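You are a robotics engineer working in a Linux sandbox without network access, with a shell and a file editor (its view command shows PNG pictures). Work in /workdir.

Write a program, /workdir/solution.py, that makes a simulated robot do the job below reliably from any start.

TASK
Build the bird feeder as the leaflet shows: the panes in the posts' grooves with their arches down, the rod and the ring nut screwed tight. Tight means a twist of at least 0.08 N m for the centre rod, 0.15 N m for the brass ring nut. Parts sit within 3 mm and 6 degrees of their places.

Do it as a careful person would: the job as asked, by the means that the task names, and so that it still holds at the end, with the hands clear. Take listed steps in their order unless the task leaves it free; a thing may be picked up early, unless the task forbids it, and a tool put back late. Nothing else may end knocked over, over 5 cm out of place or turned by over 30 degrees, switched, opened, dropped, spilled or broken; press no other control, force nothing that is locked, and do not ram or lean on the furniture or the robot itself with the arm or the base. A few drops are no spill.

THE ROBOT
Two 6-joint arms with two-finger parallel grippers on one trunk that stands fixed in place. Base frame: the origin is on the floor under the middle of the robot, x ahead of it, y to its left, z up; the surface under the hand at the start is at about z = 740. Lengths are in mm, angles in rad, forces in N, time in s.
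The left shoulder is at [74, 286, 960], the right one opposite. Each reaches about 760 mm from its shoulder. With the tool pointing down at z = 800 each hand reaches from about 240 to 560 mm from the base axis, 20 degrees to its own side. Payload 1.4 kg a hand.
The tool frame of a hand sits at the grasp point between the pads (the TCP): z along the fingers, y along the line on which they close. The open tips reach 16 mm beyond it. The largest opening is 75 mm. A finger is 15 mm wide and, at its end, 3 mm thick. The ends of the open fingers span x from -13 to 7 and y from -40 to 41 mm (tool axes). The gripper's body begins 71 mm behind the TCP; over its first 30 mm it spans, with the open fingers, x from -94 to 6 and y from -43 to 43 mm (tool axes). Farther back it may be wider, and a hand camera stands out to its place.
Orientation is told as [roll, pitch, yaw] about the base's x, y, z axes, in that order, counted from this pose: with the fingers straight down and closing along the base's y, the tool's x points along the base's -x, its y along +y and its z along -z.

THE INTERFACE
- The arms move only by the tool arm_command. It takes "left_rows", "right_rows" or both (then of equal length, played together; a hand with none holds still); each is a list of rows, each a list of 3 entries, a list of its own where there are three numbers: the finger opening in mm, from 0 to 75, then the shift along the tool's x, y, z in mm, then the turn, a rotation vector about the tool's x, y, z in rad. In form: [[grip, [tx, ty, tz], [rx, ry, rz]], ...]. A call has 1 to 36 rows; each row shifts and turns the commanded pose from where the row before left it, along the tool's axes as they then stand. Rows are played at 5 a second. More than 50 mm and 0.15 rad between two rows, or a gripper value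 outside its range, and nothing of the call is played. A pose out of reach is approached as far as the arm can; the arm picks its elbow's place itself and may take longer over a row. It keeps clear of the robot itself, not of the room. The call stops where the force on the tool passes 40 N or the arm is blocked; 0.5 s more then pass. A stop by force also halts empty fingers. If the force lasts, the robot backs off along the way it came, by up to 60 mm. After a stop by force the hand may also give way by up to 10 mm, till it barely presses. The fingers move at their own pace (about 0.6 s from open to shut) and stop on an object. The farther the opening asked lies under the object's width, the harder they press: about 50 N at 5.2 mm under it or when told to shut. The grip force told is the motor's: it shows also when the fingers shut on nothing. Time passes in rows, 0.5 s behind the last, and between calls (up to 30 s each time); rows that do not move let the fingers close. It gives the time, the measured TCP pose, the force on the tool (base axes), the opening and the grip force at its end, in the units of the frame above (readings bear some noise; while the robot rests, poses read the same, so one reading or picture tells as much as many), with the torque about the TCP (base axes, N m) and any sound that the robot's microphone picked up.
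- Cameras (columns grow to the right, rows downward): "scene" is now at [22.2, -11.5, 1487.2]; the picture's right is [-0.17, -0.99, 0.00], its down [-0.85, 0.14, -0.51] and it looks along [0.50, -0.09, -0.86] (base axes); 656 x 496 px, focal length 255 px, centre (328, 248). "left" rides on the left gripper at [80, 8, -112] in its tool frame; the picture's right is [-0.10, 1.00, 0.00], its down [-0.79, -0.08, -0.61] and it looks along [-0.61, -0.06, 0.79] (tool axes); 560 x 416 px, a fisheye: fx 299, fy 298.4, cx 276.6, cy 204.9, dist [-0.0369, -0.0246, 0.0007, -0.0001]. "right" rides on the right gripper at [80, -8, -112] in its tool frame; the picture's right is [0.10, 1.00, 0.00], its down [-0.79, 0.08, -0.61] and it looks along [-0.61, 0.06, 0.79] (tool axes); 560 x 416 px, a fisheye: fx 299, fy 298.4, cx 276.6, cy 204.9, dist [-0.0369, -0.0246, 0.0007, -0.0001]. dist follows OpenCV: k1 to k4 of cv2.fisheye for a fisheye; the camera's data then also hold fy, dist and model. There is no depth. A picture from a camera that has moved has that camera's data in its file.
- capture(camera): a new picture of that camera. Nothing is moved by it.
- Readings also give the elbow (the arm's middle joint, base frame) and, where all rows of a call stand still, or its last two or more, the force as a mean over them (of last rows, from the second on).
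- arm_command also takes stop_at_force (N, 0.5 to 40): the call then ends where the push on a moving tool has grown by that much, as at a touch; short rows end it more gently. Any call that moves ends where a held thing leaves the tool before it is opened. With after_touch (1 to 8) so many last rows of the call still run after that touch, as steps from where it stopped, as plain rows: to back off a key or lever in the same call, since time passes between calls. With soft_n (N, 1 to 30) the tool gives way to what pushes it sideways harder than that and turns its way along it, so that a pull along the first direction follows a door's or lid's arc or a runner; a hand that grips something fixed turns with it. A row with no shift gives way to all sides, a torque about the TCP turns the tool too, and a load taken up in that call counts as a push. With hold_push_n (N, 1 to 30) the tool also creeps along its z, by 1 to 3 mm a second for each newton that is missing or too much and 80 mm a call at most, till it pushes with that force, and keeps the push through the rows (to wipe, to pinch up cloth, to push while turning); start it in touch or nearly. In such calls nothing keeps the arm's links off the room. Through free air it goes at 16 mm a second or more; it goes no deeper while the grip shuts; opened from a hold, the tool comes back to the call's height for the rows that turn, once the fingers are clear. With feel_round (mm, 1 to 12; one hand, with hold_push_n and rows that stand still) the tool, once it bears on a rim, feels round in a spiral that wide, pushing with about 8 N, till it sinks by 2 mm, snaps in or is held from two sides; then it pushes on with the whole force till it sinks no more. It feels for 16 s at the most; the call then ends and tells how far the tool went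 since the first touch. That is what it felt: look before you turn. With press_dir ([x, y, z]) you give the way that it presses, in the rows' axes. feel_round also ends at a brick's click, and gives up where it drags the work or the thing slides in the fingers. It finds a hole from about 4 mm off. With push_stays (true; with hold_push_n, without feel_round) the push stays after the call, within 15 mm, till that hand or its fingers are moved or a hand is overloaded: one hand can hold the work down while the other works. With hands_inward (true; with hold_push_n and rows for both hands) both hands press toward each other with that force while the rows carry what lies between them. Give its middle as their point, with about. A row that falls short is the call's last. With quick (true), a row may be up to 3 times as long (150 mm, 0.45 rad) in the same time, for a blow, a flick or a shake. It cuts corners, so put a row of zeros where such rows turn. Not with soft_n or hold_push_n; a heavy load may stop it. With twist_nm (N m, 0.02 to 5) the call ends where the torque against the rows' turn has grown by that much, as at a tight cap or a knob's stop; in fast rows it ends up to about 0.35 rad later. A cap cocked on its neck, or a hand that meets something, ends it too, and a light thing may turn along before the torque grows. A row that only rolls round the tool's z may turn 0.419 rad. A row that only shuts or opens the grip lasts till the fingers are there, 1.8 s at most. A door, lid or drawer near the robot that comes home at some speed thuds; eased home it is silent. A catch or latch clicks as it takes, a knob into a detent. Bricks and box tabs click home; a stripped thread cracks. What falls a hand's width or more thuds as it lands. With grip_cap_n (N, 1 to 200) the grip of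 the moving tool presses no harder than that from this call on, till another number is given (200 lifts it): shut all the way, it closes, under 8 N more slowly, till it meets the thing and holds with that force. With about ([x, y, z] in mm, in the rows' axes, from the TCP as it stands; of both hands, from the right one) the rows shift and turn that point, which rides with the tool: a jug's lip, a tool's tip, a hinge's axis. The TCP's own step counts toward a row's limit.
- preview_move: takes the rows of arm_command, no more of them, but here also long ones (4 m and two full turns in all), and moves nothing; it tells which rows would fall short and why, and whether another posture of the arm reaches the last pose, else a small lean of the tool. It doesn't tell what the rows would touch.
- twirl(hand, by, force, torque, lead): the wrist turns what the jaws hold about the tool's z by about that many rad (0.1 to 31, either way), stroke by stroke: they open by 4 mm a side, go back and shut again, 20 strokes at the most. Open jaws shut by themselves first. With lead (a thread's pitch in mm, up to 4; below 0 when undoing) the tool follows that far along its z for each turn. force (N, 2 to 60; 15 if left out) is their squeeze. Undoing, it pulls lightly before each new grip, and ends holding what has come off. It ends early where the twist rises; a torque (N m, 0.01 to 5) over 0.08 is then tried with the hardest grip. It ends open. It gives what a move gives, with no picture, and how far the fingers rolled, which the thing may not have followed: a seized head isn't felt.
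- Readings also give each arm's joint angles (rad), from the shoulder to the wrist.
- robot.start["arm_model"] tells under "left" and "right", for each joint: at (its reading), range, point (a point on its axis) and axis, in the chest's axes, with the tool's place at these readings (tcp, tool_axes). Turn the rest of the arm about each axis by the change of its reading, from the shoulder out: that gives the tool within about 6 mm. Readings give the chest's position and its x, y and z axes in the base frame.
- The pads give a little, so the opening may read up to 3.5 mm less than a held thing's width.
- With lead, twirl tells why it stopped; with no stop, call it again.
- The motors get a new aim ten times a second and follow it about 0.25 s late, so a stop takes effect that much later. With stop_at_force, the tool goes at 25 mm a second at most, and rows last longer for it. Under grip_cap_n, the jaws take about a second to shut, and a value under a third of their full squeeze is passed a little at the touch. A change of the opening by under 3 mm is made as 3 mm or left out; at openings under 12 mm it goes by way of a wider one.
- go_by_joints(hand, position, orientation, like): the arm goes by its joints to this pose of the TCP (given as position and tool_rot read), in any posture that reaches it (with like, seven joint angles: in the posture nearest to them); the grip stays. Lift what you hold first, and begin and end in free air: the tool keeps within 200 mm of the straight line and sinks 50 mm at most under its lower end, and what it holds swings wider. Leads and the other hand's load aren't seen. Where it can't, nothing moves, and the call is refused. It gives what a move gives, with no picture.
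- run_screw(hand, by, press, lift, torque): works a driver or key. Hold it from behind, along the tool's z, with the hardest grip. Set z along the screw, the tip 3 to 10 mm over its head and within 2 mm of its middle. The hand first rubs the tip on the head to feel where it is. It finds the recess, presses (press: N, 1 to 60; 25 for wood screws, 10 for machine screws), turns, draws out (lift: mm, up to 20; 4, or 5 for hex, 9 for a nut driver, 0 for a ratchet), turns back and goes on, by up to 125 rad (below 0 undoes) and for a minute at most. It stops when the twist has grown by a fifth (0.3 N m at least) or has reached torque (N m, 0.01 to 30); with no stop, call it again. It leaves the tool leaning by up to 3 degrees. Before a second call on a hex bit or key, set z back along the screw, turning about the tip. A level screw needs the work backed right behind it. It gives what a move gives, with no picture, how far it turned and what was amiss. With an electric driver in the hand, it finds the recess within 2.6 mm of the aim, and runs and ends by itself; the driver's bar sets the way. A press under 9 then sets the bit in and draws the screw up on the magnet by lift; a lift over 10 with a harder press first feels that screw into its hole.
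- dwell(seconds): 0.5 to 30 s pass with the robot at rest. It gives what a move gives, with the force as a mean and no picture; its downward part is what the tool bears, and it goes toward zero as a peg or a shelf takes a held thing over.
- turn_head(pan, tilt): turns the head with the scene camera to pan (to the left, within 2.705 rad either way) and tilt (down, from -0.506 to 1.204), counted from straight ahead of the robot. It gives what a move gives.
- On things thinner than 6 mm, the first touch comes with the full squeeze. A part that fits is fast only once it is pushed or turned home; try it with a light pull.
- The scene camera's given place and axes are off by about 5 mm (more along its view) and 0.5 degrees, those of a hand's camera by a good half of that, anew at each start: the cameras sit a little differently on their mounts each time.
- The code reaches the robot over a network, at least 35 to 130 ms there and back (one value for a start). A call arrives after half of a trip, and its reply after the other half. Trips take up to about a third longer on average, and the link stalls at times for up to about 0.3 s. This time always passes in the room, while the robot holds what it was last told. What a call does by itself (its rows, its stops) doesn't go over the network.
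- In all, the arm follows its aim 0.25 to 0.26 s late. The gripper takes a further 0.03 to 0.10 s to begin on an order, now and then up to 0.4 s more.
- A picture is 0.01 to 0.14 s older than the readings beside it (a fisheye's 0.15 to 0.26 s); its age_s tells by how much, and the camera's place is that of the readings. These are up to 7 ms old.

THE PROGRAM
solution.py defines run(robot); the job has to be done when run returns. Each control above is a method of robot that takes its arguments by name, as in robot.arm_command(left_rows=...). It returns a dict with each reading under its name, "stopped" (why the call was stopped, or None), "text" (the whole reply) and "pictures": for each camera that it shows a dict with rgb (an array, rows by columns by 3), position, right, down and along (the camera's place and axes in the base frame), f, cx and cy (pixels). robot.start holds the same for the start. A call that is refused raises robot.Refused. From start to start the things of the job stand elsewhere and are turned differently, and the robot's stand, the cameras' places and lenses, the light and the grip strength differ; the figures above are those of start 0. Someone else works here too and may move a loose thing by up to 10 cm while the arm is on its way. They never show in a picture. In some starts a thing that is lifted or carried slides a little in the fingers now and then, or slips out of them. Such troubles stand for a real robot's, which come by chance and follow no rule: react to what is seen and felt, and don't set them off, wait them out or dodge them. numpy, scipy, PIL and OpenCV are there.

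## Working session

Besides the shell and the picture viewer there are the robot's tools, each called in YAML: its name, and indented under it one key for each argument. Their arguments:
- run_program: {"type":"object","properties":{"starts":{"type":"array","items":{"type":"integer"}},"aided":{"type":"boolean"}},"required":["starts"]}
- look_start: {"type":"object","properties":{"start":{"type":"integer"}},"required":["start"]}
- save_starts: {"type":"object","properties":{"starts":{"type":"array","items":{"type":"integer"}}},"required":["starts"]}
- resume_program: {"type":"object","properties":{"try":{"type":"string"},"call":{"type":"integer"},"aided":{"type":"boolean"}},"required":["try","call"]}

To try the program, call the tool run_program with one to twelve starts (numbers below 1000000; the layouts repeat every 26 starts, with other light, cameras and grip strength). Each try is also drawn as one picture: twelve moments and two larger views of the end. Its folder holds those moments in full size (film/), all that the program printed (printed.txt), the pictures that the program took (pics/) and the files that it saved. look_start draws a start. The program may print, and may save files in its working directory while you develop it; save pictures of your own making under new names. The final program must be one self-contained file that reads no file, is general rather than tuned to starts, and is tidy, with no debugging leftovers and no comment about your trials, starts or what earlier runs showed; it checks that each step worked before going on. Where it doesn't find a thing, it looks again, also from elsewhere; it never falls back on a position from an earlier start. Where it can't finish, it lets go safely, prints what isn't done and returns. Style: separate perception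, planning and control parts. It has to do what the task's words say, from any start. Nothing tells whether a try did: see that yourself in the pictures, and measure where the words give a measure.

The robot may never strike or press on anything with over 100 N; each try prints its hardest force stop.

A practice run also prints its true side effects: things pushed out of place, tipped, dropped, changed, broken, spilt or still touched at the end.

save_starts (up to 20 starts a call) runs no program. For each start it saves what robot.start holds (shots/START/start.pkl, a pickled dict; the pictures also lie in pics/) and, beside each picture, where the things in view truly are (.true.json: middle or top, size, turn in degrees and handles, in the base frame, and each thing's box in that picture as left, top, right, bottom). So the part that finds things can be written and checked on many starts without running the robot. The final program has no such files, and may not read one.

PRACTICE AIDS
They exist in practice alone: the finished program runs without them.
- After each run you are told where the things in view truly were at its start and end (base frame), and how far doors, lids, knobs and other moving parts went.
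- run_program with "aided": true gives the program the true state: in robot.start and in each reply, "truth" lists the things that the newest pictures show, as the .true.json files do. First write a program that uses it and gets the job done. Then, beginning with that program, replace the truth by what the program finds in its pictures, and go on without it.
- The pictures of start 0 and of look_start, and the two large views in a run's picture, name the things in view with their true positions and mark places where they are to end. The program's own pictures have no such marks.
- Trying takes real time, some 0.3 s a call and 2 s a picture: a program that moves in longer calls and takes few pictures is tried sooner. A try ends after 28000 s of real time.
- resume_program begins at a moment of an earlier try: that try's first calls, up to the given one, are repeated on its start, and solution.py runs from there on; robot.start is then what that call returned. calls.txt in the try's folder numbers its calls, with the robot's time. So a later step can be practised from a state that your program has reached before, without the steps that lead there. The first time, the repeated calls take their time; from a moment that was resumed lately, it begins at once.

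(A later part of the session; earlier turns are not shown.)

```bash
cd /workdir; cat src/p_job.py src/f_world.py
```

```text
# ======================================================================================================================
# The job
# ======================================================================================================================

MISHAPS = (Trouble, ValueError, LookupError, ArithmeticError, TypeError, AttributeError)


class Job:
    """Builds the feeder step by step; a step that goes wrong is thought out anew from what is then known."""

    TRIES = 11

    def __init__(self, robot):
        self.hands = Hands(robot)
        self.world, self.driver, self.rng = self.hands.world, self.hands.driver, self.hands.rng
        self.misfits, self.put_off = 0, collections.Counter()

    def insist(self, action, *arguments):
        for _ in range(self.TRIES - 1):
            try:
                return action(*arguments)
            except MISHAPS as trouble:
                print("Trying again:", trouble)
        return action(*arguments)

    def begin(self):
        """Finds the things, and each arm's errors by looking at the base."""
        world = self.world
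        if world.sides is None:
            world.zones = [Node(pose(), None, zone_shape((200, -1000, TABLE), (1400, 1000, 900)), "zone")]
        if not self.hands.search([BASE]):
            raise Trouble("the base is not to be found")
        for arm in world.arms:
            seen = [world.base in marks or rediscover(world, view, world.base)
                    for view, marks in self.hands.look_round(arm, world.base, (280, 240, 170, 170))]
            if sum(seen) < 2:
                raise Trouble("the %s hand's camera doesn't make out the base" % arm.name)
        if missing(world):
            self.hands.search(WANTED)

    def make_sure(self, thing):
        if thing.astray:
            return self.hands.find(thing)
        if self.world.unsure(thing) > 4:
            hold = plan_take(self.world, thing, [], self.rng)
            self.hands.find(thing, hold and hold.arm)
        if thing.kind is NUT:  # From one side, its two ends look alike.
            self.hands.track_down(thing)

    def empty_hands(self):
        for arm in self.world.arms:
            if arm.held:
                self.hands.put_down(arm, plan_spot(self.world, arm, swept_room(self.world.base.t[None]), self.rng))

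    def lift_out(self, thing):
        hold = height_of(thing) > 5 and plan_rough_take(self.world, thing, self.rng)
        if hold:
            self.hands.take(hold, thing)
            self.empty_hands()
            thing.astray = True
        return bool(hold)

    def draw_out(self, thing):
        arm = nearer_arm(self.world, thing.middle())
        cost, start, way = plan_draw(self.world, arm, thing, self.rng)
        if np.isfinite(cost) and not thing.parent:
            self.hands.draw(arm, thing, start, way)
        return thing.astray

    def rake_out(self, thing):
        world, plan = self.world, height_of(thing) > 5 and plan_stick(self.world, thing, self.rng)
        if plan:
            self.make_sure(plan[0])
            plan = plan_stick(world, thing, self.rng)
        if plan:
            stick, hold = plan
            self.hands.take(hold, stick)
            cost, start, way = plan_rake(world, Hold(hold.arm, inv(stick.t), hold.arm.gap), stick, thing, self.rng)
            if np.isfinite(cost):
                self.hands.draw(hold.arm, thing, start, way)
        return bool(plan)

    def take(self, thing, seats):
        """Takes a thing up, if it can be done so that it can go on to one of some seats; gives the arm.

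        One that can't be gripped so where it lies is looked at anew if it may lean on something, and is then moved by
        one means after another: a rough hold, the fingertips, or another part as a rake.
        """
        world, means = self.world, 2 * [self.lift_out, self.draw_out, self.rake_out]
        for count in range(7):
            self.make_sure(thing)
            self.empty_hands()
            hold = plan_take(world, thing, seats, self.rng)
            if hold:
                self.hands.take(hold, thing)
                return hold.arm
            if count == 0 and thing.depth == 0 and still_room(world, [thing]).gaps(thing.shape, thing.world()[None])[0] < 3:
                thing.astray = True
            elif not any(move(thing) for move in means[count // 2:][:3]):
                break
        self.put_off[thing] += 1
        raise Trouble("the %s is out of reach" % thing.name)

    def place_base(self):
        """Clears the way for the base and slides it to where both arms reach all of it."""
        world = self.world
        site = plan_site(world)
        for _ in range(16):
            error = offset(site, world.base.t)
            if norm(error[:2]) < 6 and abs(error[5]) < 0.07:
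                return
            way = plan_slide(world, site)
            things = [arm.held for arm in world.arms if arm.held] or in_the_way(world, way)
            if things:
                arm = world.holder(things[0]) or self.take(things[0], [])
                self.hands.put_down(arm, plan_spot(world, arm, swept_room(way), self.rng))
            else:
                if world.unsure(world.base) > 5:
                    self.hands.find(world.base)
                hold, count = plan_drag(world, way)
                self.hands.drag(hold, way[:count])
                self.hands.find(world.base, hold.arm)
        raise Trouble("the base doesn't get to its place")

    def loose(self, kind):
        """The things of a kind that are still to be built in, in the order to take them.

        One that is held comes first and one that couldn't be got at last; far ones come while others can serve as rakes.
        """
        world = self.world
        if not any(thing.seat is None for thing in world.of_kind(kind)):
            self.hands.search([kind, *(holder for holder in STOCK if STOCK[holder][0] is kind)])
        things = [thing for thing in world.of_kind(kind) if thing.seat is None]
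        if not things:
            raise Trouble("no %s is to be found" % kind.name)
        things.sort(key=lambda thing: (thing.middle()[0] < 690, thing.middle()[0]))
        return sorted(things, key=lambda thing: (not world.holder(thing), self.put_off[thing]))

    def bring(self, thing, wanted):
        """Gets a thing into a hand that can put it into a seat, if it can be one of the wanted; gives its Fitter."""
        world, kind = self.world, thing.kind
        for count in range(6):
            arm = world.holder(thing) or self.take(thing, wanted)
            hold, free, over = Hold(arm, inv(thing.t), arm.gap), world.free_seats(kind), None
            for seats in (wanted, free):
                cost, seat, goal = plan_seating(world, arm, seats)
                if np.isfinite(cost):
                    return Fitter(self.hands, arm, seat, goal)
                over = plan_hand_over(world, thing, hold, seating_options(world, world.other(arm), thing, seats), self.rng)
                if over:
                    break
            else:
                wishes = relay_options(world, arm, thing, seating_options(world, arm, thing, free))
                over = plan_hand_over(world, thing, hold, wishes, self.rng)
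            if not over and (kind is PANE or count % 2):
                over = plan_hand_over(world, thing, hold, self.rng.uniform(0, 1, len(kind.grasps)), self.rng)
            if over:
                self.hands.hand_over(arm, *over[1:])
            elif kind is not PANE:
                with contextlib.suppress(Trouble):
                    self.empty_hands()
        raise Trouble("no way to the seat for the " + thing.name)

    def suspect(self):
        """Has the feeder looked over before the next step."""
        self.world.knocks.append(self.world.base.middle())

    def review(self):
        """Sees whether the parts that only stand or lie in their places are still there; others are loose again."""
        world, due = self.world, self.due()
        kinds = (CUP, PERCH) + (POST, PANE) * (FRAME in due) + (FRAME,) * (ROOF in due)
        for thing in self.hands.inspect([thing for thing in world.of_kind(*kinds) if thing.seat is not None]):
            found = self.hands.track_down(thing)
            if thing.seat is not None and not (found and world.stays(thing)):
                print("A %s has been knocked out of its place." % thing.name)
                world.unseat(thing)
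            if not found:
                world.forget(thing)
        if FRAME in self.due() and FRAME not in due:
            self.review()

    def settle(self):
        """Finds what has gone astray. What fell into a seat may stay there; what fell near the feeder may have hit it."""
        world = self.world
        for thing in [thing for thing in world.things if thing.astray]:
            if world.holder(thing):
                self.empty_hands()
            self.hands.find(thing)
            if thing.seat is not None and not world.stays(thing):
                world.unseat(thing)
            if thing.seat is None and not thing.kind.thread:
                thing.seat = next((seat for seat in world.free_seats(thing.kind) if world.sits(thing, seat)), None)
        if any(norm((knock - world.base.middle())[:2]) < 220 for knock in world.knocks):
            self.review()
        world.knocks.clear()

    def right(self, post):
        """Sets a tipped post upright where it stands; failing that, it has to be built in anew."""
        print("A post has tipped over.")
        plan = post.misses < 4 and plan_righting(self.world, post)
        post.misses += 1
        self.suspect()
        if plan:
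            self.hands.set_upright(post, *plan)
        else:
            self.world.unseat(post)

    def due(self):
        """The kinds that are still to be built in, in the leaflet's order."""
        return [kind for kind in SEATS if self.world.free_seats(kind)]

    def advance(self):
        """Builds the next thing in, or first rights a post or takes a thing away that lies in the way."""
        self.settle()
        for post in self.world.tipped()[:1]:
            return self.right(post)
        for kind in self.due()[:1]:
            things = self.loose(kind)
            strewn = litter(self.world, things[0])
            if len(strewn) > 1 or set(strewn) - set(things):
                self.take(next((thing for thing in strewn if plan_take(self.world, thing, [], self.rng)), strewn[0]), [])
                self.empty_hands()
            else:
                self.install(sorted(things, key=lambda thing: thing not in strewn))
                if kind in (PANE, PERCH) and kind not in self.due():
                    self.suspect()

    def fit(self, fitter):
        """Lowers a thing into its seat. If that fails, the feeder or the hold on the thing may be amiss."""
        try:
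            fitter.approach()
            fitter.lower()
            self.misfits = 0
        except Trouble:
            self.misfits += 1
            fitter.thing.astray |= self.misfits % 3 == 0
            if self.misfits % 2 == 0 or fitter.kind in (PANE, FRAME, ROOF):
                self.suspect()
            fitter.withdraw()
            raise

    def install(self, things):
        """Builds the first of some like things in."""
        world, thing, kind = self.world, things[0], things[0].kind
        seats, screwer = world.free_seats(kind), Screwer(self.hands, thing)
        if not (kind.thread and screwer.on_thread()):
            if all(np.isinf(seating_options(world, arm, thing, seats)).all() for arm in world.arms):
                self.place_base()
                self.suspect()
            wanted = [plan_pairing(world, things, seats)] if len(seats) > 1 and not world.holder(thing) else seats
            fitter = self.bring(thing, wanted)
            self.fit(fitter)
            if not kind.thread:
                return fitter.leave()
            screwer.start(fitter.place(fitter.height()))
        screwer.tighten()

    def build(self):
        self.insist(self.begin)
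        self.insist(self.place_base)
        for _ in range(2 * sum(map(len, SEATS.values()))):
            if self.due():
                self.insist(self.advance)
        if self.due():
            raise Trouble("the parts don't stay in their places")

    def clear_hands(self):
        """Puts down what is still held, and takes the hands away from the work."""
        self.empty_hands()
        for arm in self.world.arms:
            self.hands.park(arm)

    def undone(self):
        return ["%d x %s" % (len(self.world.free_seats(kind)), kind.name) for kind in self.due()]


def run(robot):
    job = Job(robot)
    try:
        job.build()
    except MISHAPS as trouble:
        print("Stopped: %s. Not built in: %s." % (trouble, ", ".join(job.undone())))
    else:
        print("The bird feeder is built.")
    try:
        job.insist(job.clear_hands)
    except MISHAPS as trouble:
        print("The hands could not be taken clear:", trouble)


class Thing(Node):
    """A part or a holder. It has to be lifted by depth to come free; seat is its place once it is built in.

    One that is astray may lie in any pose; one that is started has been turned onto its thread. misses counts how
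    often the fingers have failed on it.
    """

    def __init__(self, kind, t, parent=None, depth=0.0):
        super().__init__(t, parent, kind.shape, kind.name)
        self.kind, self.depth, self.seat, self.astray, self.started, self.misses = kind, depth, None, False, False, 0

    def middle(self):
        return carry(self.world(), self.shape.middle)


class World:
    """The robot and the things as far as they are known, and how pictures improve on that."""

    SLACK = vec(0.15, 0.15, 0.15, 0.001, 0.001, 0.001)
    PLAY = vec(0.6, 0.6, 0.6, 0.0025, 0.0025, 0.0025)
    SLIP = vec(7, 0.3, 7, 0.02, 0.2, 0.02)
    NUDGE = vec(4, 4, 0.5, 0, 0, 0.03)
    ASTRAY = vec(10, 10, 10, 0.04, 0.04, 0.04)
    TIPPINGS = np.array([pose()] + [turned_by(pose(), 0.23 * quarter[:3, 1], 7.85 * quarter[:3, 0]) for quarter in QUARTERS])

    def __init__(self, start):
        self.estimate, self.things, self.zones, self.sides = Estimate(), [], [], None
        self.refuted, self.knocks = [], []
        self.left, self.right = self.arms = [Arm(name, start) for name in ("left", "right")]
        self.plate = Node(pose(), None, plate_shape(), "plate")
        self.head = Node(camera_pose(start["pictures"]["scene"]))
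        self.head_camera = Node(pose(), self.head)
        self.estimate.doubt(self.head_camera, (5, 5, 8, 0.009, 0.009, 0.009))
        for arm in self.arms:
            self.doubt_links(arm)
            self.estimate.doubt(arm.tool, self.PLAY)
            self.estimate.doubt(arm.camera, (2.2, 2.2, 2.2, 0.004, 0.004, 0.004))
            view = self.view(arm.name, start["pictures"][arm.name])
            for finger in arm.fingers:
                self.measure(view, finger)

    def doubt_links(self, arm, share=1.0):
        for i, (link, axis) in enumerate(zip(arm.links, arm.axes)):
            turns = (0.003 if i else 0.013) + 0.03 * np.abs(axis)
            self.estimate.doubt(link, share * np.r_[(0.5, 0.5, 0.5) if i else (6, 4, 2), turns])

    def read(self, reply):
        for arm in self.arms:
            before = arm.q
            arm.read(reply)
            moved = np.abs(arm.q - before).max()
            if moved > 0.003:
                self.estimate.fade(arm.tool, arm.nominal[6], 0.85 * math.exp(-moved / 0.4), self.PLAY)
            if arm.held and arm.gap < 0.45 * arm.pinch:
                self.lose(arm.held)

    def view(self, name, picture):
        if name == "scene":
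            self.head.t = camera_pose(picture)
            return View(picture, self.head_camera)
        return View(picture, (self.left if name == "left" else self.right).camera)

    def other(self, arm):
        return self.left if arm is self.right else self.right

    def holder(self, thing):
        return next((arm for arm in self.arms if arm.held is thing), None)

    def of_kind(self, *kinds):
        return [thing for thing in self.things if thing.kind in kinds]

    @property
    def base(self):
        return self.of_kind(BASE)[0]

    def lay(self, thing, t, spread, twist):
        """Takes a thing to lie at pose t, give or take a level shift and a turn round the upright."""
        thing.t, thing.parent, thing.depth = t, None, 0.0
        level = pose(thing.shape.middle, t[:3, :3].T)
        self.estimate.doubt(thing, (spread, spread, 0.1, 0.001, 0.001, twist), True, level)
        if t[2, 2] < 0.9:
            self.estimate.doubt(thing, (0.3, 0.3, 0.3, 0.03, 0.01, 0.03), axes=pose(thing.shape.middle))

    def lose(self, thing):
        """Takes a thing to have fallen straight down till it met something."""
        for arm in self.arms:
            arm.held = None if arm.held is thing else arm.held
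        falls = moved_by(thing.world(), np.outer(np.arange(0, thing.middle()[2] - TABLE + 8, 4), -Z))
        gaps = still_room(self, [thing]).gaps_over_table(thing.shape, falls)
        self.lay(thing, falls[np.argmax(gaps < -2)], 40.0, 1.0)
        thing.astray = True
        self.knocks.append(thing.middle())

    def forget(self, thing):
        self.things.remove(thing)
        self.refuted.append((thing.kind, thing.middle()))

    def stand(self, thing, holder, t, depth, lean=0.02):
        """Takes a thing to stand in a holder, with some play; a post stands upright on its shoulder."""
        thing.t, thing.parent, thing.depth = t, holder, depth
        lean, twist = (0.002, 0.06) if thing.kind is POST and holder.kind is BASE else (lean, 0.03)
        self.estimate.doubt(thing, (0.7, 0.7, 0.4, lean, lean, twist), True)

    def grasped(self, hold, thing):
        """Takes in that a hand has shut on a thing: the pads have centred it and turned it square to them."""
        self.estimate.rehang(thing, hold.arm.tool)
        slip = offset(hold.grasp, inv(thing.t)) * (1, 0, 1, 0, 1, 0)
        thing.t = inv(hold.grasp @ step(slip))
        self.estimate.doubt(thing, (1.2, 0.6, 1.2, 0.02, 0.04, 0.03), True, inv(thing.t))
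        hold.arm.held, hold.arm.pinch, thing.started = thing, min(hold.arm.gap, hold.width), False

    def free_seats(self, kind):
        return [seat for seat in SEATS[kind] if not any(thing.seat is seat for thing in self.things)]

    def unseat(self, thing):
        """Takes in that a thing is out of its seat; what it held or has to pass has to be built in anew, too."""
        seat, thing.seat = thing.seat, None
        for other in self.of_kind(*{POST: (PANE, FRAME), PANE: (FRAME,)}.get(thing.kind, ())):
            if other.seat is not None and norm((other.seat - seat)[:2, 3]) < 70:
                other.seat = None

    def misfit(self, thing, seat):
        """How far the middle of a thing is from where it belongs in a seat, and how far it leans."""
        t = inv(seat) @ relative(thing, self.base)
        return carry(t, thing.shape.middle) - thing.shape.middle, angle_between(t[:3, 2], Z)

    def sits(self, thing, seat):
        way, lean = self.misfit(thing, seat)
        return norm(way) < 2.7 and lean < 0.09 and thing.kind.apart(self.base.world() @ seat, thing.world())[1] < 0.3

    def stays(self, thing):
        """Whether a thing that was built in sits in its seat or, if it is a post, at least stands in its hole."""
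        t = inv(thing.seat) @ relative(thing, self.base)
        return self.sits(thing, thing.seat) or (thing.kind is POST and norm(t[:3, 3]) < 5 and 0.9 < t[2, 2] < 0.99)

    def tipped(self):
        """The posts that lean in their holes."""
        return [post for post in self.of_kind(POST) if post.seat is not None and self.misfit(post, post.seat)[1] > 0.12]

    def unsure(self, node, reference=None):
        """How far a node may be from where it is thought to be."""
        return math.sqrt(np.linalg.eigvalsh(self.estimate.spread(node, reference)[:3, :3])[-1])

    def solids(self):
        return self.things + [self.plate] + self.left.body + self.right.body

    def blinds(self):
        """All that may hide a thing from a camera."""
        return [node for node in self.solids() if node.name != "camera"]

    def try_fit(self, view, thing, extra=0.0, start=None):
        """Fits a thing in a view, within what is known of it and an extra covariance: gives a Sighting.

        With start, a pose at which it already lies on its edges, there is no wide search.
        """
        others = self.blinds()
        before = self.estimate.spread(thing, view.node) + np.diag(self.SLACK ** 2) + extra
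        belief = Belief(thing, before)
        reach, twist = pixel_doubt(view, thing, before)
        if start is not None:
            thing.t, reach = start, 0
        elif reach > 4:
            turns = np.linspace(-twist, twist, 2 * int(twist / 0.03) + 1) if twist > 0.03 else (0.0,)
            slide_into_place(view, thing, belief, others, min(round(reach), 36), turns)
        trace = fit(view, thing, belief, others, (7, 5, 3, 2) if reach > 8 else (4, 3, 2))
        shares, t, change = (trace.share(), trace.fair_share()), thing.t, offset(belief.mean, thing.t)
        thing.t = belief.mean
        return Sighting(len(trace.points), *shares, change @ belief.weight @ change, reach, t,
                        (thing, view.node, before, change, belief.covariance))

    def rival(self, view, thing, poses):
        """Which of some other poses of a thing suits a view best: by how much better than its own, and as fitted."""
        t, sightings = thing.t, []
        for each in [t, *poses]:
            thing.t = each
            sightings.append(self.try_fit(view, thing, np.diag(self.SLACK ** 2) * 20, each))
        thing.t = t
        best = max(sightings[1:], key=worth)
        return (worth(best) - worth(sightings[0])) * (best.share > 0.5), best.t

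    def measure(self, view, thing, least=0.5, wider=None, axes=None, start=None):
        """Improves the estimate by a thing's edges in a view; tells whether the thing was seen.

        With wider, a spread along and round its axes or those of a pose in its frame, it may have moved unnoticed.
        """
        seen = self.try_fit(view, thing, start=start)
        if wider is not None and seen.count > 20 and (seen.fair < 0.65 or seen.surprise > 20):
            root = (np.eye(6) if axes is None else adjoint(axes)) * wider
            moved = self.try_fit(view, thing, root @ root.T)
            better = moved.fair > seen.fair + (-0.03 if seen.surprise > 20 else 0.2)
            if better and moved.count >= 25 and moved.share > max(least, 0.5) and moved.surprise < 30:
                self.estimate.doubt(thing, wider, axes=axes)
                seen = moved
        if seen.share < least or seen.surprise > 40:
            return False
        self.estimate.learn(*seen.result)
        return True

    def measure_held(self, view, thing):
        """Measures a thing that may have turned in the fingers, or slid down between them."""
        if self.try_fit(view, thing).fair < 0.72:
            down = unit(thing.parent.world()[2, :3] * (-1, 0, -1))
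            gain, t = self.rival(view, thing, moved_by(thing.t, np.outer(range(3, 22, 3), down)))
            if gain > (16 if thing.kind is ROD else 12):
                thing.t = t
                self.estimate.doubt(thing, 0.3 * self.SLIP, axes=inv(t))
        return self.measure(view, thing, 0.4, self.SLIP, inv(thing.t))

    def check_posts(self, view):
        """Takes in if a view shows that a post has tipped over its shoulder's edge, as far as its hole lets it."""
        for post in self.of_kind(POST):
            if post.seat is not None and post.parent is self.base and self.try_fit(view, post).share < 0.55:
                gain, t = self.rival(view, post, post.seat @ self.TIPPINGS)
                if gain > 45:
                    self.stand(post, self.base, t, TENON)
                    self.estimate.doubt(post, (0, 0, 0, 0.02, 0.02, 0))

    def take_bearings(self, view, arm):
        """Corrects an arm's errors by the firm things that its camera shows; gives those."""
        marks = self.of_kind(BASE)
        if marks and not self.measure(view, marks[0], wider=self.NUDGE):
            seen = self.try_fit(view, marks[0], np.diag(self.ASTRAY ** 2))
            if seen.count > 150 and seen.share > 0.75:
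                self.doubt_links(arm, 0.5)
                self.estimate.doubt(marks[0], self.NUDGE)
            if seen.count <= 150 or seen.share <= 0.75 or not self.measure(view, marks[0]):
                marks = []
        marks += [thing for thing in self.of_kind(FRAME, ROOF) if thing.seat is not None and self.measure(view, thing, 0.6)]
        for holder in sorted(self.of_kind(PERCH_BLOCK, *STOCK), key=lambda thing: -len(thing.shape.edges)):
            seen = self.try_fit(view, holder)
            plain = seen.share > 0.6 if seen.reach < 8 else seen.share > 0.8 and (seen.count > 90 or marks)
            if plain and seen.surprise < 25:
                self.estimate.learn(*seen.result)
                marks.append(holder)
        return marks


Sighting = collections.namedtuple("Sighting", "count share fair surprise reach t result")


def worth(sighting):
    """How much a fit speaks for a pose, counted in edge points."""
    return 50 * sighting.fair + sighting.share * (sighting.count + 6) - sighting.count / 2


def pixel_doubt(view, thing, covariance):
    """How far, in pixels, a thing may show from where it is expected, and how far turned."""
    t, middle = thing.world(), thing.shape.middle
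    sight = carry(inv(t), view.eye()) - middle
    moves = adjoint(pose(-middle))
    covariance = moves @ covariance @ moves.T
    across = np.eye(3) - np.outer(unit(sight), unit(sight))
    slide = math.sqrt(np.linalg.eigvalsh(across @ covariance[:3, :3] @ across)[-1])
    twist = math.sqrt(unit(sight) @ covariance[3:, 3:] @ unit(sight))
    return 3 * slide * view.focal[0] / norm(sight), min(3 * twist, 0.3)
```

```bash
cd /workdir; cat src/n_skills.py src/h_lost.py; grep -n "def rehang" -A16 src/e_arm.py
```

```text
# ======================================================================================================================
# Control: looking, taking and putting down
# ======================================================================================================================

def posture_for(arm, tool):
    q, margin = arm.inverse(tool)
    if margin < 0:
        raise Trouble("out of the %s arm's reach" % arm.name)
    return q


def backed_off(arm, tool):
    """A pose drawn back along the tool's z, as far as the arm's reach allows."""
    tools = np.array([tool @ shift(0, 0, -back) for back in np.linspace(0, BACK_OFF, 8)])
    within = np.r_[True, arm.inverse(tools[1:])[1] > 0.01, False]
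    return tools[within.argmin() - 1]


def dipped(tool, gap):
    """A pose in which fingertips that come near the table all but touch it, and so get under a low thing's middle."""
    height = min(carry(tool @ shift(0, side * gap / 2, 0), FINGERTIP)[:, 2].min() for side in SIDES) - TABLE
    return moved_by(tool, -np.clip(height - 1, 0, 2.5) * Z) if height < 5.5 else tool


class Hands:
    """The skills that move things about."""

    PRESS, GENTLE_SQUEEZE = 4.0, 12.0

    def __init__(self, robot):
        self.world = World(robot.start)
        self.driver = Driver(robot, self.world)
        self.rng = np.random.default_rng(0)

    def park(self, arm, heading=1.0):
        goal = folded(arm, heading * arm.side)
        if arm.q[0] > goal[0] + 0.05 or np.abs(arm.q - goal)[1:].max() > 0.05:
            self.driver.go(arm, goal)

    def make_room(self, arm):
        """Parks the other arm; if this one bars its way, it goes first."""
        try:
            self.park(self.world.other(arm))
        except Trouble:
            self.park(arm)
            self.park(self.world.other(arm))

    def ready(self, arm, opening):
        """Sets the opening that an empty hand is to go on with, away from anything that its fingers might catch."""
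        if room_for(self.world, arm).clearance(arm, np.tile(arm.q, (6, 1)), np.linspace(arm.gap, opening, 6)).min() < 8:
            self.park(arm)
        self.driver.grips[arm] = min(opening, 75.0)

    def glance(self, arm):
        """A picture of a hand's camera, and the holders and the base that it shows; they correct the arm's errors."""
        view = self.driver.look(arm.name)
        return view, self.world.take_bearings(view, arm)

    def look_at(self, arm, point, distance, ignoring=(), wish=None, also=()):
        self.driver.go(arm, plan_look(self.world, arm, point, distance, self.rng, wish, ignoring, also))
        return self.glance(arm)

    def look_round(self, arm, thing, distances, steep=False, above=0.0):
        """Looks at a thing, or at what stands on it, from one side after another; yields each view and its marks."""
        sights, ignoring = [], [other for other in self.world.things if other.hangs_on(thing)] + [thing.parent]

        def wish(postures, sight):
            return travel(postures, arm.q) / 1500 + 0.5 * sight[:, 2] + 4 * steep * np.maximum(sight[:, 2] + 0.65, 0) + sum(
                2 * np.exp(-2 * ((sight - before) ** 2).sum(1)) for before in sights)

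        self.make_room(arm)
        for distance in distances:
            aim = thing.middle() + above * Z
            view, marks = self.look_at(arm, aim, distance, ignoring, wish)
            sights.append(unit(aim - view.eye()))
            yield view, marks

    def overviews(self):
        """Yields views of the table from one place after another, each with the middle, reach and grain to search."""
        world = self.world
        for heading, pans in ((1.6, (0.0,)), (0.5, (0.5, -0.5)), (2.3, (0.0,))):
            for arm in world.arms:
                self.park(arm, heading)
            for pan in pans:
                self.driver.turn_head(pan, 1.05)
                yield self.driver.look("scene"), vec(500, 0, TABLE), 1000, 2.5
        for x, y in itertools.product((300, 620), np.linspace(world.sides[0] + 130, world.sides[1] - 130, 5)):
            point = vec(x, y, TABLE)
            with contextlib.suppress(Trouble):
                self.make_room(nearer_arm(world, point))
                yield self.look_at(nearer_arm(world, point), point, 330, world.things)[0], point, 260, 2.0

    def search(self, kinds):
        """Looks over the table till nothing of some kinds is missing; tells whether that came about."""
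        for overview in self.overviews():
            survey(self.world, *overview)
            if not set(kinds) & set(missing(self.world)):
                return True
        return False

    def track_down(self, thing):
        """Looks for a thing that may lie anyhow from more and more sides, till its pose is plain; tells if it was found."""
        world, shots, lead = self.world, [], None
        for distances in ((290, 250), (210, 170, 140), (120, 120, 120)):
            with contextlib.suppress(Trouble):
                distances = np.add(distances, 0.7 * thing.shape.radius)
                for view, _ in self.look_round(nearer_arm(world, thing.middle()), thing, distances, True):
                    shots.append(Shot(world, view, thing))
            lead = recover(world, shots, thing, self.rng) if shots else None
            if len(shots) > 3 and lead is not None and lead > 20:
                break
        return lead is not None

    def find(self, thing, arm=None):
        """Makes sure where a thing is; one that isn't there any more is forgotten."""
        world, size = self.world, thing.shape.radius
        arm = arm or nearer_arm(world, thing.middle())
        for view, marks in self.look_round(arm, thing, () if thing.astray else (160 + size, 220 + size, 260 + size)):
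            if thing in marks or (thing.parent and world.measure(view, thing)) or rediscover(world, view, thing):
                return
        if thing.kind is not BASE:
            if self.track_down(thing):
                return
            world.forget(thing)
        raise Trouble("the %s isn't where it was" % thing.name)

    def inspect(self, things):
        """Looks at the feeder from all round, and gives those of some things that didn't show in their places."""
        shares = {thing: [] for thing in things}
        for arm in self.world.arms:
            with contextlib.suppress(Trouble):
                for view, _ in self.look_round(arm, self.world.base, (270, 270, 270), above=70):
                    self.world.check_posts(view)
                    for thing in things:
                        seen = self.world.try_fit(view, thing)
                        shares[thing] += [seen.share * (seen.surprise < 40)] * (seen.count > 25)
        return [thing for thing in things if max(shares[thing], default=1) < 0.5]

    def close_on(self, hold, thing):
        """Brings a hand to a thing, with a last look from close by, and shuts it."""
        world, driver, arm = self.world, self.driver, hold.arm
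        self.ready(arm, hold.width + TAKE_GAP)
        driver.go(arm, posture_for(arm, hold.tool(thing, BACK_OFF)))
        view, marks = self.glance(arm)
        least = max(0.45 - 0.12 * thing.misses, 0.2)
        if thing not in marks and not world.measure(view, thing, least) and not world.holder(thing):
            self.distrust(thing)
            raise Trouble("the %s wasn't seen in front of the fingers" % thing.name)
        try:
            driver.glide_freely(arm, hold.tool(thing, 0.6 * BACK_OFF))
            tool = hold.tool(thing)
            driver.glide(arm, moved_by(tool, -hold.press * Z) if hold.press else dipped(tool, driver.grips[arm]), 8)
            driver.grip(arm, 0, thing.kind.squeeze)
            if not -5 < arm.gap - hold.width < (10 if hold.rough else 3) or arm.gap < 0.8:
                raise Trouble("the fingers shut to %.0f mm on the %s" % (arm.gap, thing.name))
        except Trouble:
            self.distrust(thing)
            self.let_go(arm, max(hold.width, arm.gap))
            raise

    def distrust(self, thing):
        """Takes in that a thing was missed; a part that is missed again and again may lie anyhow."""
        self.world.estimate.doubt(thing, (5, 5, 5, 0.03, 0.03, 0.03))
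        thing.misses += 1
        often = thing.misses % 3 == 0 if self.world.holder(thing) else thing.misses > 1
        thing.astray |= often and thing.kind in SEATS

    def let_go(self, arm, width, gap=LEAVE_GAP):
        self.driver.grip(arm, width + gap)
        self.driver.glide(arm, backed_off(arm, arm.tool.world()))

    def check_held(self, arm):
        """Measures how the thing sits in a hand."""
        view, _ = self.glance(arm)
        return self.world.measure_held(view, arm.held)

    def pull_out(self, hold, foot, high):
        """Pulls what a hand holds up from where its foot stands, swaying it if need be; else it is left there.

        One that can't turn square to the pads there would jam, unless it is squeezed gently and held plumb.
        """
        driver, arm = self.driver, hold.arm
        thing, low, askew = arm.held, arm.tool.world(), bool(hold.lean or arm.gap > hold.width - 0.3)
        outward = low[:3, 1] * (1, 1, 0) * np.sign(low[:2, 1] @ (foot - arm.foot)[:2])
        plumb, risen = askew * np.clip((foot - low[:3, 3]) @ outward + 1, -6, 6), 0.0
        if askew:
            driver.grip(arm, 0, self.GENTLE_SQUEEZE)
        for sway, pull in ((plumb, 0), (plumb + 2.5, 2), (plumb - 2.5, 4)):
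            with contextlib.suppress(Trouble):
                if sway:
                    driver.glide(arm, moved_by(low, sway * outward + risen * Z), 4)
                driver.glide(arm, moved_by(high, sway * outward), 8, pull * Z)
            if not arm.held:
                raise Trouble("the %s slipped out of the fingers" % thing.name)
            risen = (arm.tool.world() - low)[2, 3]
            if risen > thing.depth + 1:
                return driver.grip(arm, 0, thing.kind.squeeze) if askew else None
        with contextlib.suppress(Trouble):
            driver.glide(arm, low, 8)
        thing.misses += 1
        self.release(arm, thing.world(), True)
        raise Trouble("the %s is stuck" % thing.name)

    def take(self, hold, thing):
        arm = hold.arm
        self.make_room(arm)
        self.close_on(hold, thing)
        foot, high = thing.world()[:3, 3], moved_by(arm.tool.world(), (thing.depth + LIFT) * Z)
        self.world.grasped(hold, thing)
        if thing.depth > 15:
            self.pull_out(hold, foot, high)
        self.driver.glide_freely(arm, high, 8)
        self.check_held(arm)

    def set_upright(self, post, hold, upright):
        """Swings a tipped post back onto its shoulder."""
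        world, arm = self.world, hold.arm
        self.make_room(arm)
        self.close_on(hold, post)
        try:
            self.driver.glide(arm, moved_by(upright, -Z) @ relative(arm.tool, post), 5)
        finally:
            world.stand(post, world.base, post.seat, TENON)
            self.let_go(arm, arm.gap + 1)

    def hand_over(self, giver, posture, hold):
        thing, width = giver.held, giver.gap + 1
        self.make_room(giver)
        self.driver.go(giver, posture)
        self.close_on(hold, thing)
        giver.held = None
        self.world.grasped(hold, thing)
        self.let_go(giver, width)
        self.check_held(hold.arm)

    def put_down(self, arm, t):
        thing = arm.held
        self.make_room(arm)
        self.driver.go(arm, posture_for(arm, moved_by(t, 25 * Z) @ inv(thing.t)))
        self.driver.glide(arm, moved_by(t, -1.5 * Z) @ inv(thing.t), 6)
        self.release(arm, t, thing.kind.apart(t, thing.kind.settled(t))[1] > 0.1)

    def release(self, arm, t, astray):
        """Leaves what a hand holds at a pose; astray tells that it may not stay so."""
        thing, arm.held = arm.held, None
        self.world.lay(thing, t, 2.5, 0.05)
        thing.astray |= astray
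        self.let_go(arm, arm.gap + 1, 14)

    def draw(self, arm, thing, start, way):
        """Draws a thing over the table: with the part that an arm holds, or with its fingertips, which press down."""
        world, driver, before = self.world, self.driver, thing.middle()
        push, sink = (0 * Z, 0 * Z) if arm.held else (-self.PRESS * Z, -TIPS_OVER * Z)
        self.make_room(arm)
        if not arm.held:
            self.ready(arm, 0)
            driver.grip(arm, 0, 20.0)
        driver.go(arm, posture_for(arm, moved_by(start, 30 * Z)))
        world.measure(self.glance(arm)[0], thing)
        start = moved_by(start, (thing.middle() - before) * (1, 1, 0) + sink)
        driver.glide_freely(arm, moved_by(start, 10 * Z), 8)
        try:
            driver.glide(arm, start, 6)
            driver.glide(arm, start, 6, push / 2)
            driver.glide(arm, moved_by(start, way), 8, push)
        finally:
            world.lay(thing, moved_by(thing.world(), 0.8 * way), 25.0, 0.5)
            thing.astray = True
        driver.glide(arm, moved_by(arm.tool.world(), 45 * Z - 5 * unit(way)), 8)

    def drag(self, hold, way):
        """Slides the base through some poses; the soft arm is led on by as much as it lags."""
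        world, driver, arm, base = self.world, self.driver, hold.arm, self.world.base
        self.make_room(arm)
        self.close_on(hold, base)
        grasp = relative(arm.tool, base)
        postures = arm.inverse(way @ grasp)[0]
        try:
            driver.follow(arm, postures, 8)
            for _ in range(5):
                lag = offset(arm.tool.world() @ inv(grasp), way[-1])
                aim = driver.aims[arm] + 0.8 * (postures[-1] - arm.q)
                if (norm(lag[:2]) < 3 and abs(lag[5]) < 0.02) or arm.room(aim) < 0 or np.abs(aim - arm.q).max() > 0.3:
                    break
                driver.play(arm, np.linspace(driver.aims[arm], aim, 5)[1:])
        finally:
            t = arm.tool.world() @ inv(grasp)
            world.lay(base, flat(*t[:2, 3], TABLE, yaw_of(t)), 4.0, 0.05)
        driver.play(arm, np.linspace(driver.aims[arm], arm.q, 4)[1:])
        self.let_go(arm, hold.width)


# ======================================================================================================================
# Perception: finding a thing in any pose, from several views
# ======================================================================================================================

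class Shot(Patches):
    """A view kept as it was taken, with the spots of a thing's colour that nothing known accounts for.

    Shiny things take on other colours; their spots are those that look like neither the tables nor wood.
    """

    CELL, FAR, UNSEEN = 2, 10.0, 0.3
    ON_WOOD = {**COLOURS, "red": (-43, -5, 0.33, 9, -9, 9), "copper": (-53, -10, 0.55, 9, -9, 9),
               "brass": (-105, -66, 0.5, 9, -9, 9)}
    BACKGROUND = {"table": (-236, -195, 0.13, 0.39, -9, 9), "wood": (-82, -25, 0.17, 9, -9, 9),
                  "shade": (-270, 90, 0, 0.39, -9, -1.2)}
    UNLIKE = {"red": ("wood", "glass", "green"), "copper": ("wood", "glass", "green"), "brass": ("wood", "glass", "green"),
              "yellow": ("wood", "glass", "green"), "wood": ("glass", "green")}

    def __init__(self, world, view, thing):
        pixels = np.stack(np.meshgrid(*(np.arange(0, n, self.CELL) for n in view.size)), -1)
        super().__init__(world, view, view.on_level(pixels, TABLE))
        colour, x, y = thing.shape.colour, self.points[..., 0], self.points[..., 1]
        others = [(other, min(world.unsure(other, view.node), 6)) for other in world.things if other is not thing]
        alike = [pair for pair in others if pair[0].shape.colour not in self.UNLIKE.get(colour, ["wood"])]
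        self.hide([(zone, 0) for zone in world.zones] + alike)
        self.seen &= (y > world.sides[0] - VERGE) & (y < world.sides[1] - 8) & (x > 0) & (x < 850)
        if colour in ("steel", "blue"):
            grey = np.clip(100 * self.light + 128, 0, 255).astype(np.uint8)
            verge = (y < world.sides[0] + 15) & (cv2.absdiff(grey, cv2.medianBlur(grey, 35)) < 15)
            mask = self.seen & ~np.any([verge] + [self.mask(name, self.BACKGROUND) for name in self.BACKGROUND], 0)
            mask = cv2.morphologyEx(mask.view(np.uint8), cv2.MORPH_OPEN, disc(1))
        else:
            mask = self.mask(colour, self.ON_WOOD)
        self.hide([pair for pair in others if pair not in alike and pair[0].shape.colour != "wood"])
        self.spots = pixels[mask > 0].astype(float)
        self.misses = self.CELL * np.minimum(cv2.distanceTransform(1 - mask, cv2.DIST_L2, 3), self.FAR / self.CELL)
        self.misses[~self.seen] *= self.UNSEEN
        self.view = copy.copy(view)
        self.view.node = Node(view.node.world())
        self.blinds = [Node(node.world(), None, node.shape) for node in world.blinds() if node is not thing]

    def miss(self, pixels):
        """How far some places in the picture are from the spots; what is out of sight counts for less."""
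        column, row = np.moveaxis(np.clip(pixels + 1, 0, self.view.size - 1).astype(int) // self.CELL, -1, 0)
        return self.misses[row, column]


class Silhouettes:
    """Finds the poses of a kind of thing whose silhouettes best cover the spots of several shots, and nothing else."""

    def __init__(self, shots, kind, rng):
        self.shots, self.kind, self.rng, self.samples, clouds = shots, kind, rng, [], []
        self.beads, self.spacing = spread_out(kind.shape.beads[:, :3], 80)
        for shot in shots:
            spots = rng.permutation(shot.spots)[:400]
            points = shot.view.on_level(spots[:, None], TABLE + np.arange(2, TIP + 50, 4)[:, None])
            costs = sum(other.miss(other.view.project(points)) for other in shots) + rng.uniform(0, 1, points.shape[:2])
            weights = np.exp(-costs.min(1) / 4) * len(shot.spots) / max(len(spots), 1)
            clouds.append(np.c_[points[np.arange(len(spots)), costs.argmin(1)], weights])
            self.samples.append((spots[self.draw(weights, 50)] if len(spots) else np.zeros((1, 2)), weights.sum()))
        self.cloud = np.vstack(clouds)

    def draw(self, weights, count):
        return self.rng.choice(len(weights), count, p=weights / weights.sum())

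    def costs(self, poses):
        points = self.beads @ poses[:, :3, :3].transpose(0, 2, 1) + poses[:, None, :3, 3]
        costs, most = np.maximum(TABLE - points[..., 2].min(1) - 1, 0), max(amount for _, amount in self.samples)
        for shot, (spots, amount) in zip(self.shots, self.samples):
            pixels, spots = shot.view.project(points).astype(np.float32), spots.astype(np.float32)
            squares = ((pixels ** 2).sum(2, keepdims=True) - 2 * pixels @ spots.T).min(1) + (spots ** 2).sum(1)
            slack = 0.7 * self.spacing * shot.view.focal[0] / np.linalg.norm(points.mean(1) - shot.eye, axis=1)
            bare = np.clip(np.sqrt(np.abs(squares)) - slack[:, None], 0, Shot.FAR).mean(1)
            costs += shot.miss(pixels).mean(1) + bare * amount / (amount + 0.2 * most + 1e-9)
        return costs

    def guesses(self, count):
        """Poses round the clusters of the cloud: a half turned anyhow, the others upright or at rest."""
        shape, points, weights = self.kind.shape, self.cloud[:, :3], self.cloud[:, 3]
        middles = points[self.draw(weights, count)]
        for share in (1.0, 0.5):
            near = (cdist(middles, points) < 1.2 * shape.radius) * weights + 1e-12
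            middles += (near @ points / near.sum(1, keepdims=True) - middles) * (self.rng.random((count, 1)) < share)
        poses = self.rng.choice(spins(72), count) @ self.rng.choice(self.kind.stances, count)
        poses[::2, :3, :3] = Rotation.from_quat(self.rng.normal(size=(len(poses[::2]), 4))).as_matrix()
        poses[:, :3, 3] = middles - poses[:, :3, :3] @ self.beads.mean(0)
        return poses

    def best(self):
        """The best poses that differ, by trying ever smaller changes on ever fewer."""
        if not len(self.cloud):
            return []
        middle, poses = self.beads.mean(0), self.guesses(3000)
        levers = np.sqrt((cross((self.beads - middle)[:, None], np.eye(3)) ** 2).sum(2).mean(0))
        costs = self.costs(poses)
        for count, size in zip(np.geomspace(80, 8, 24).astype(int), np.geomspace(6, 0.6, 24)):
            poses = poses[self.distinct(poses, costs, count, 4 + size)]
            changes = self.rng.normal(0, size, (len(poses), 1000 // count, 6))
            changes *= self.rng.random(changes.shape) < 0.6
            changes[:, 0] = 0
            trials = moved_by(turned_by(poses[:, None], changes[..., 3:] / levers, middle), changes[..., :3])
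            costs = self.costs(trials.reshape(-1, 4, 4)).reshape(trials.shape[:2])
            poses, costs = trials[np.arange(len(poses)), costs.argmin(1)], costs.min(1)
        return [poses[i] for i in self.distinct(poses, costs, 4, 3) if costs[i] < costs.min() + 4]

    def distinct(self, poses, costs, count, apart):
        """The cheapest of some poses, without those that fill the same space as a cheaper one."""
        chosen, filled = [], []
        for i in np.argsort(costs):
            points = carry(poses[i], self.beads)
            if all(cdist(points[:12], other).min(1).max() > apart + 0.5 * self.spacing for other in filled):
                chosen.append(i)
                filled.append(points)
            if len(chosen) == count:
                break
        return chosen


def spread_out(points, count):
    """So many of some points that lie far apart, the farthest first, and how far apart the last ones are."""
    chosen, gaps = [], np.linalg.norm(points - points.mean(0), axis=1)
    while len(chosen) < count and gaps.max() > 0:
        chosen.append(points[gaps.argmax()])
        spacing, gaps = gaps.max(), np.minimum(gaps if len(chosen) > 1 else np.inf, cdist(points, chosen[-1:])[:, 0])
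    return np.array(chosen), spacing


def fit_in_shots(shots, shape, t):
    """Fits a shape to the edges in several shots: how much they speak for it, the share of its edges seen, the pose."""
    double = Node(t, None, shape)
    weight = np.diag(vec(3, 3, 3, *[min(5 / shape.radius, 0.2)] * 2, 0.15) ** -2.0)
    for reach in (9, 6, 4, 3, 2):
        traces = [Trace(shot.view, double, shot.blinds + [double]) for shot in shots]
        for trace in traces:
            trace.search(reach)
        adjust(traces, Belief(double, np.linalg.inv(weight)), max(reach, 1.3), 3)
    hits, count = sum(trace.hits().sum() for trace in traces), sum(len(trace.points) for trace in traces)
    return hits - count / 2 + 50 * sum(trace.fair_share() for trace in traces), hits / (count + 20), double.t


def likely_poses(world, shots, thing, rng):
    """The poses that suit several shots best and in which a thing rests on something: [(merit, share seen, pose)].

    The frame and the washer are the same either way up.
    """
    kind, room = thing.kind, still_room(world, [thing])
    places = [holder.world() @ t for t, holder in niches(world, thing, 300)]

    def trial(start):
        reverse = kind in (FRAME, WASHER) and start[2, 2] < 0
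        merit, share, t = fit_in_shots(shots, kind.shape, start @ kind.twins[1] if reverse else start)
        housed = any(np.less(kind.apart(place, t), (12, 0.3)).all() for place in places)
        gap = 0 if housed else room.gaps_over_table(kind.shape, t[None])[0]
        return merit - 5 * outlines.costs(t[None])[0] - 8 * max(abs(gap + 2) - 4, 0) + 3 * t[2, 2], share, t

    outlines = Silhouettes(shots, kind, rng)
    trials = [trial(start) for t in outlines.best() for start in (t, kind.settled(t))]
    trials += [trial(t) for t in [thing.world()] + places]
    best = max(trials, key=first)
    if best[1] > 0.25:
        trials += [trial(best[2] @ twin) for twin in kind.twins]
    return sorted(trials, key=first, reverse=True)


def take_to_lie(world, thing, t):
    """Takes a thing to be at a pose that was found for it: in a niche, at rest on the table, or lying anyhow."""
    kind, room, level = thing.kind, still_room(world, [thing]), thing.kind.settled(t)
    thing.t, thing.parent, thing.astray = t, None, False
    for place, holder in niches(world, thing, 10):
        if np.less(kind.apart(holder.world() @ place, t), (3, 0.1)).all():
            lean = rotation_onto(Z, (inv(holder.world()) @ t)[:3, 2] if holder.kind in (PANE_RACK, ROD_BLOCK) else Z)
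            return put(world, thing, pose(place[:3, 3], lean @ place[:3, :3]), holder, 0)
    level = shift(0, 0, TABLE) @ kind.resting(level)
    if np.less(kind.apart(level, t), (4, 0.1)).all():
        world.lay(thing, level, 1.5, 0.02)
    else:
        world.estimate.doubt(thing, (1.5, 1.5, 1.5, 0.02, 0.02, 0.03), True, pose(kind.shape.middle))
    rises = np.arange(0, 45, 4)
    thing.depth = rises[np.argmax(np.minimum(room.gaps(kind.shape, moved_by(thing.t, np.outer(rises, Z))), 3))]


def recover(world, shots, thing, rng):
    """Takes a thing to be where several shots show it, if they do; gives the lead of that pose over others, or None."""
    trials = likely_poses(world, shots, thing, rng)
    if trials[0][1] < 0.38 or trials[0][0] < -30:
        return None
    merit, _, t = trials[0]
    take_to_lie(world, thing, t)
    return merit - max([other for other, _, each in trials if np.greater(thing.kind.apart(t, each), (6, 0.3)).any()],
                       default=0)
176:    def rehang(self, node, parent):
177-        """Hangs a node on another parent, where it is now."""
178-        slot, columns = self.slots[node], self._columns(node, parent)
179-        rows = columns @ self.covariance
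180-        self.covariance[slot], self.covariance[:, slot] = rows, rows.T
181-        self.covariance[slot, slot] = rows @ columns.T
182-        node.t, node.parent = relative(node, parent), parent
```

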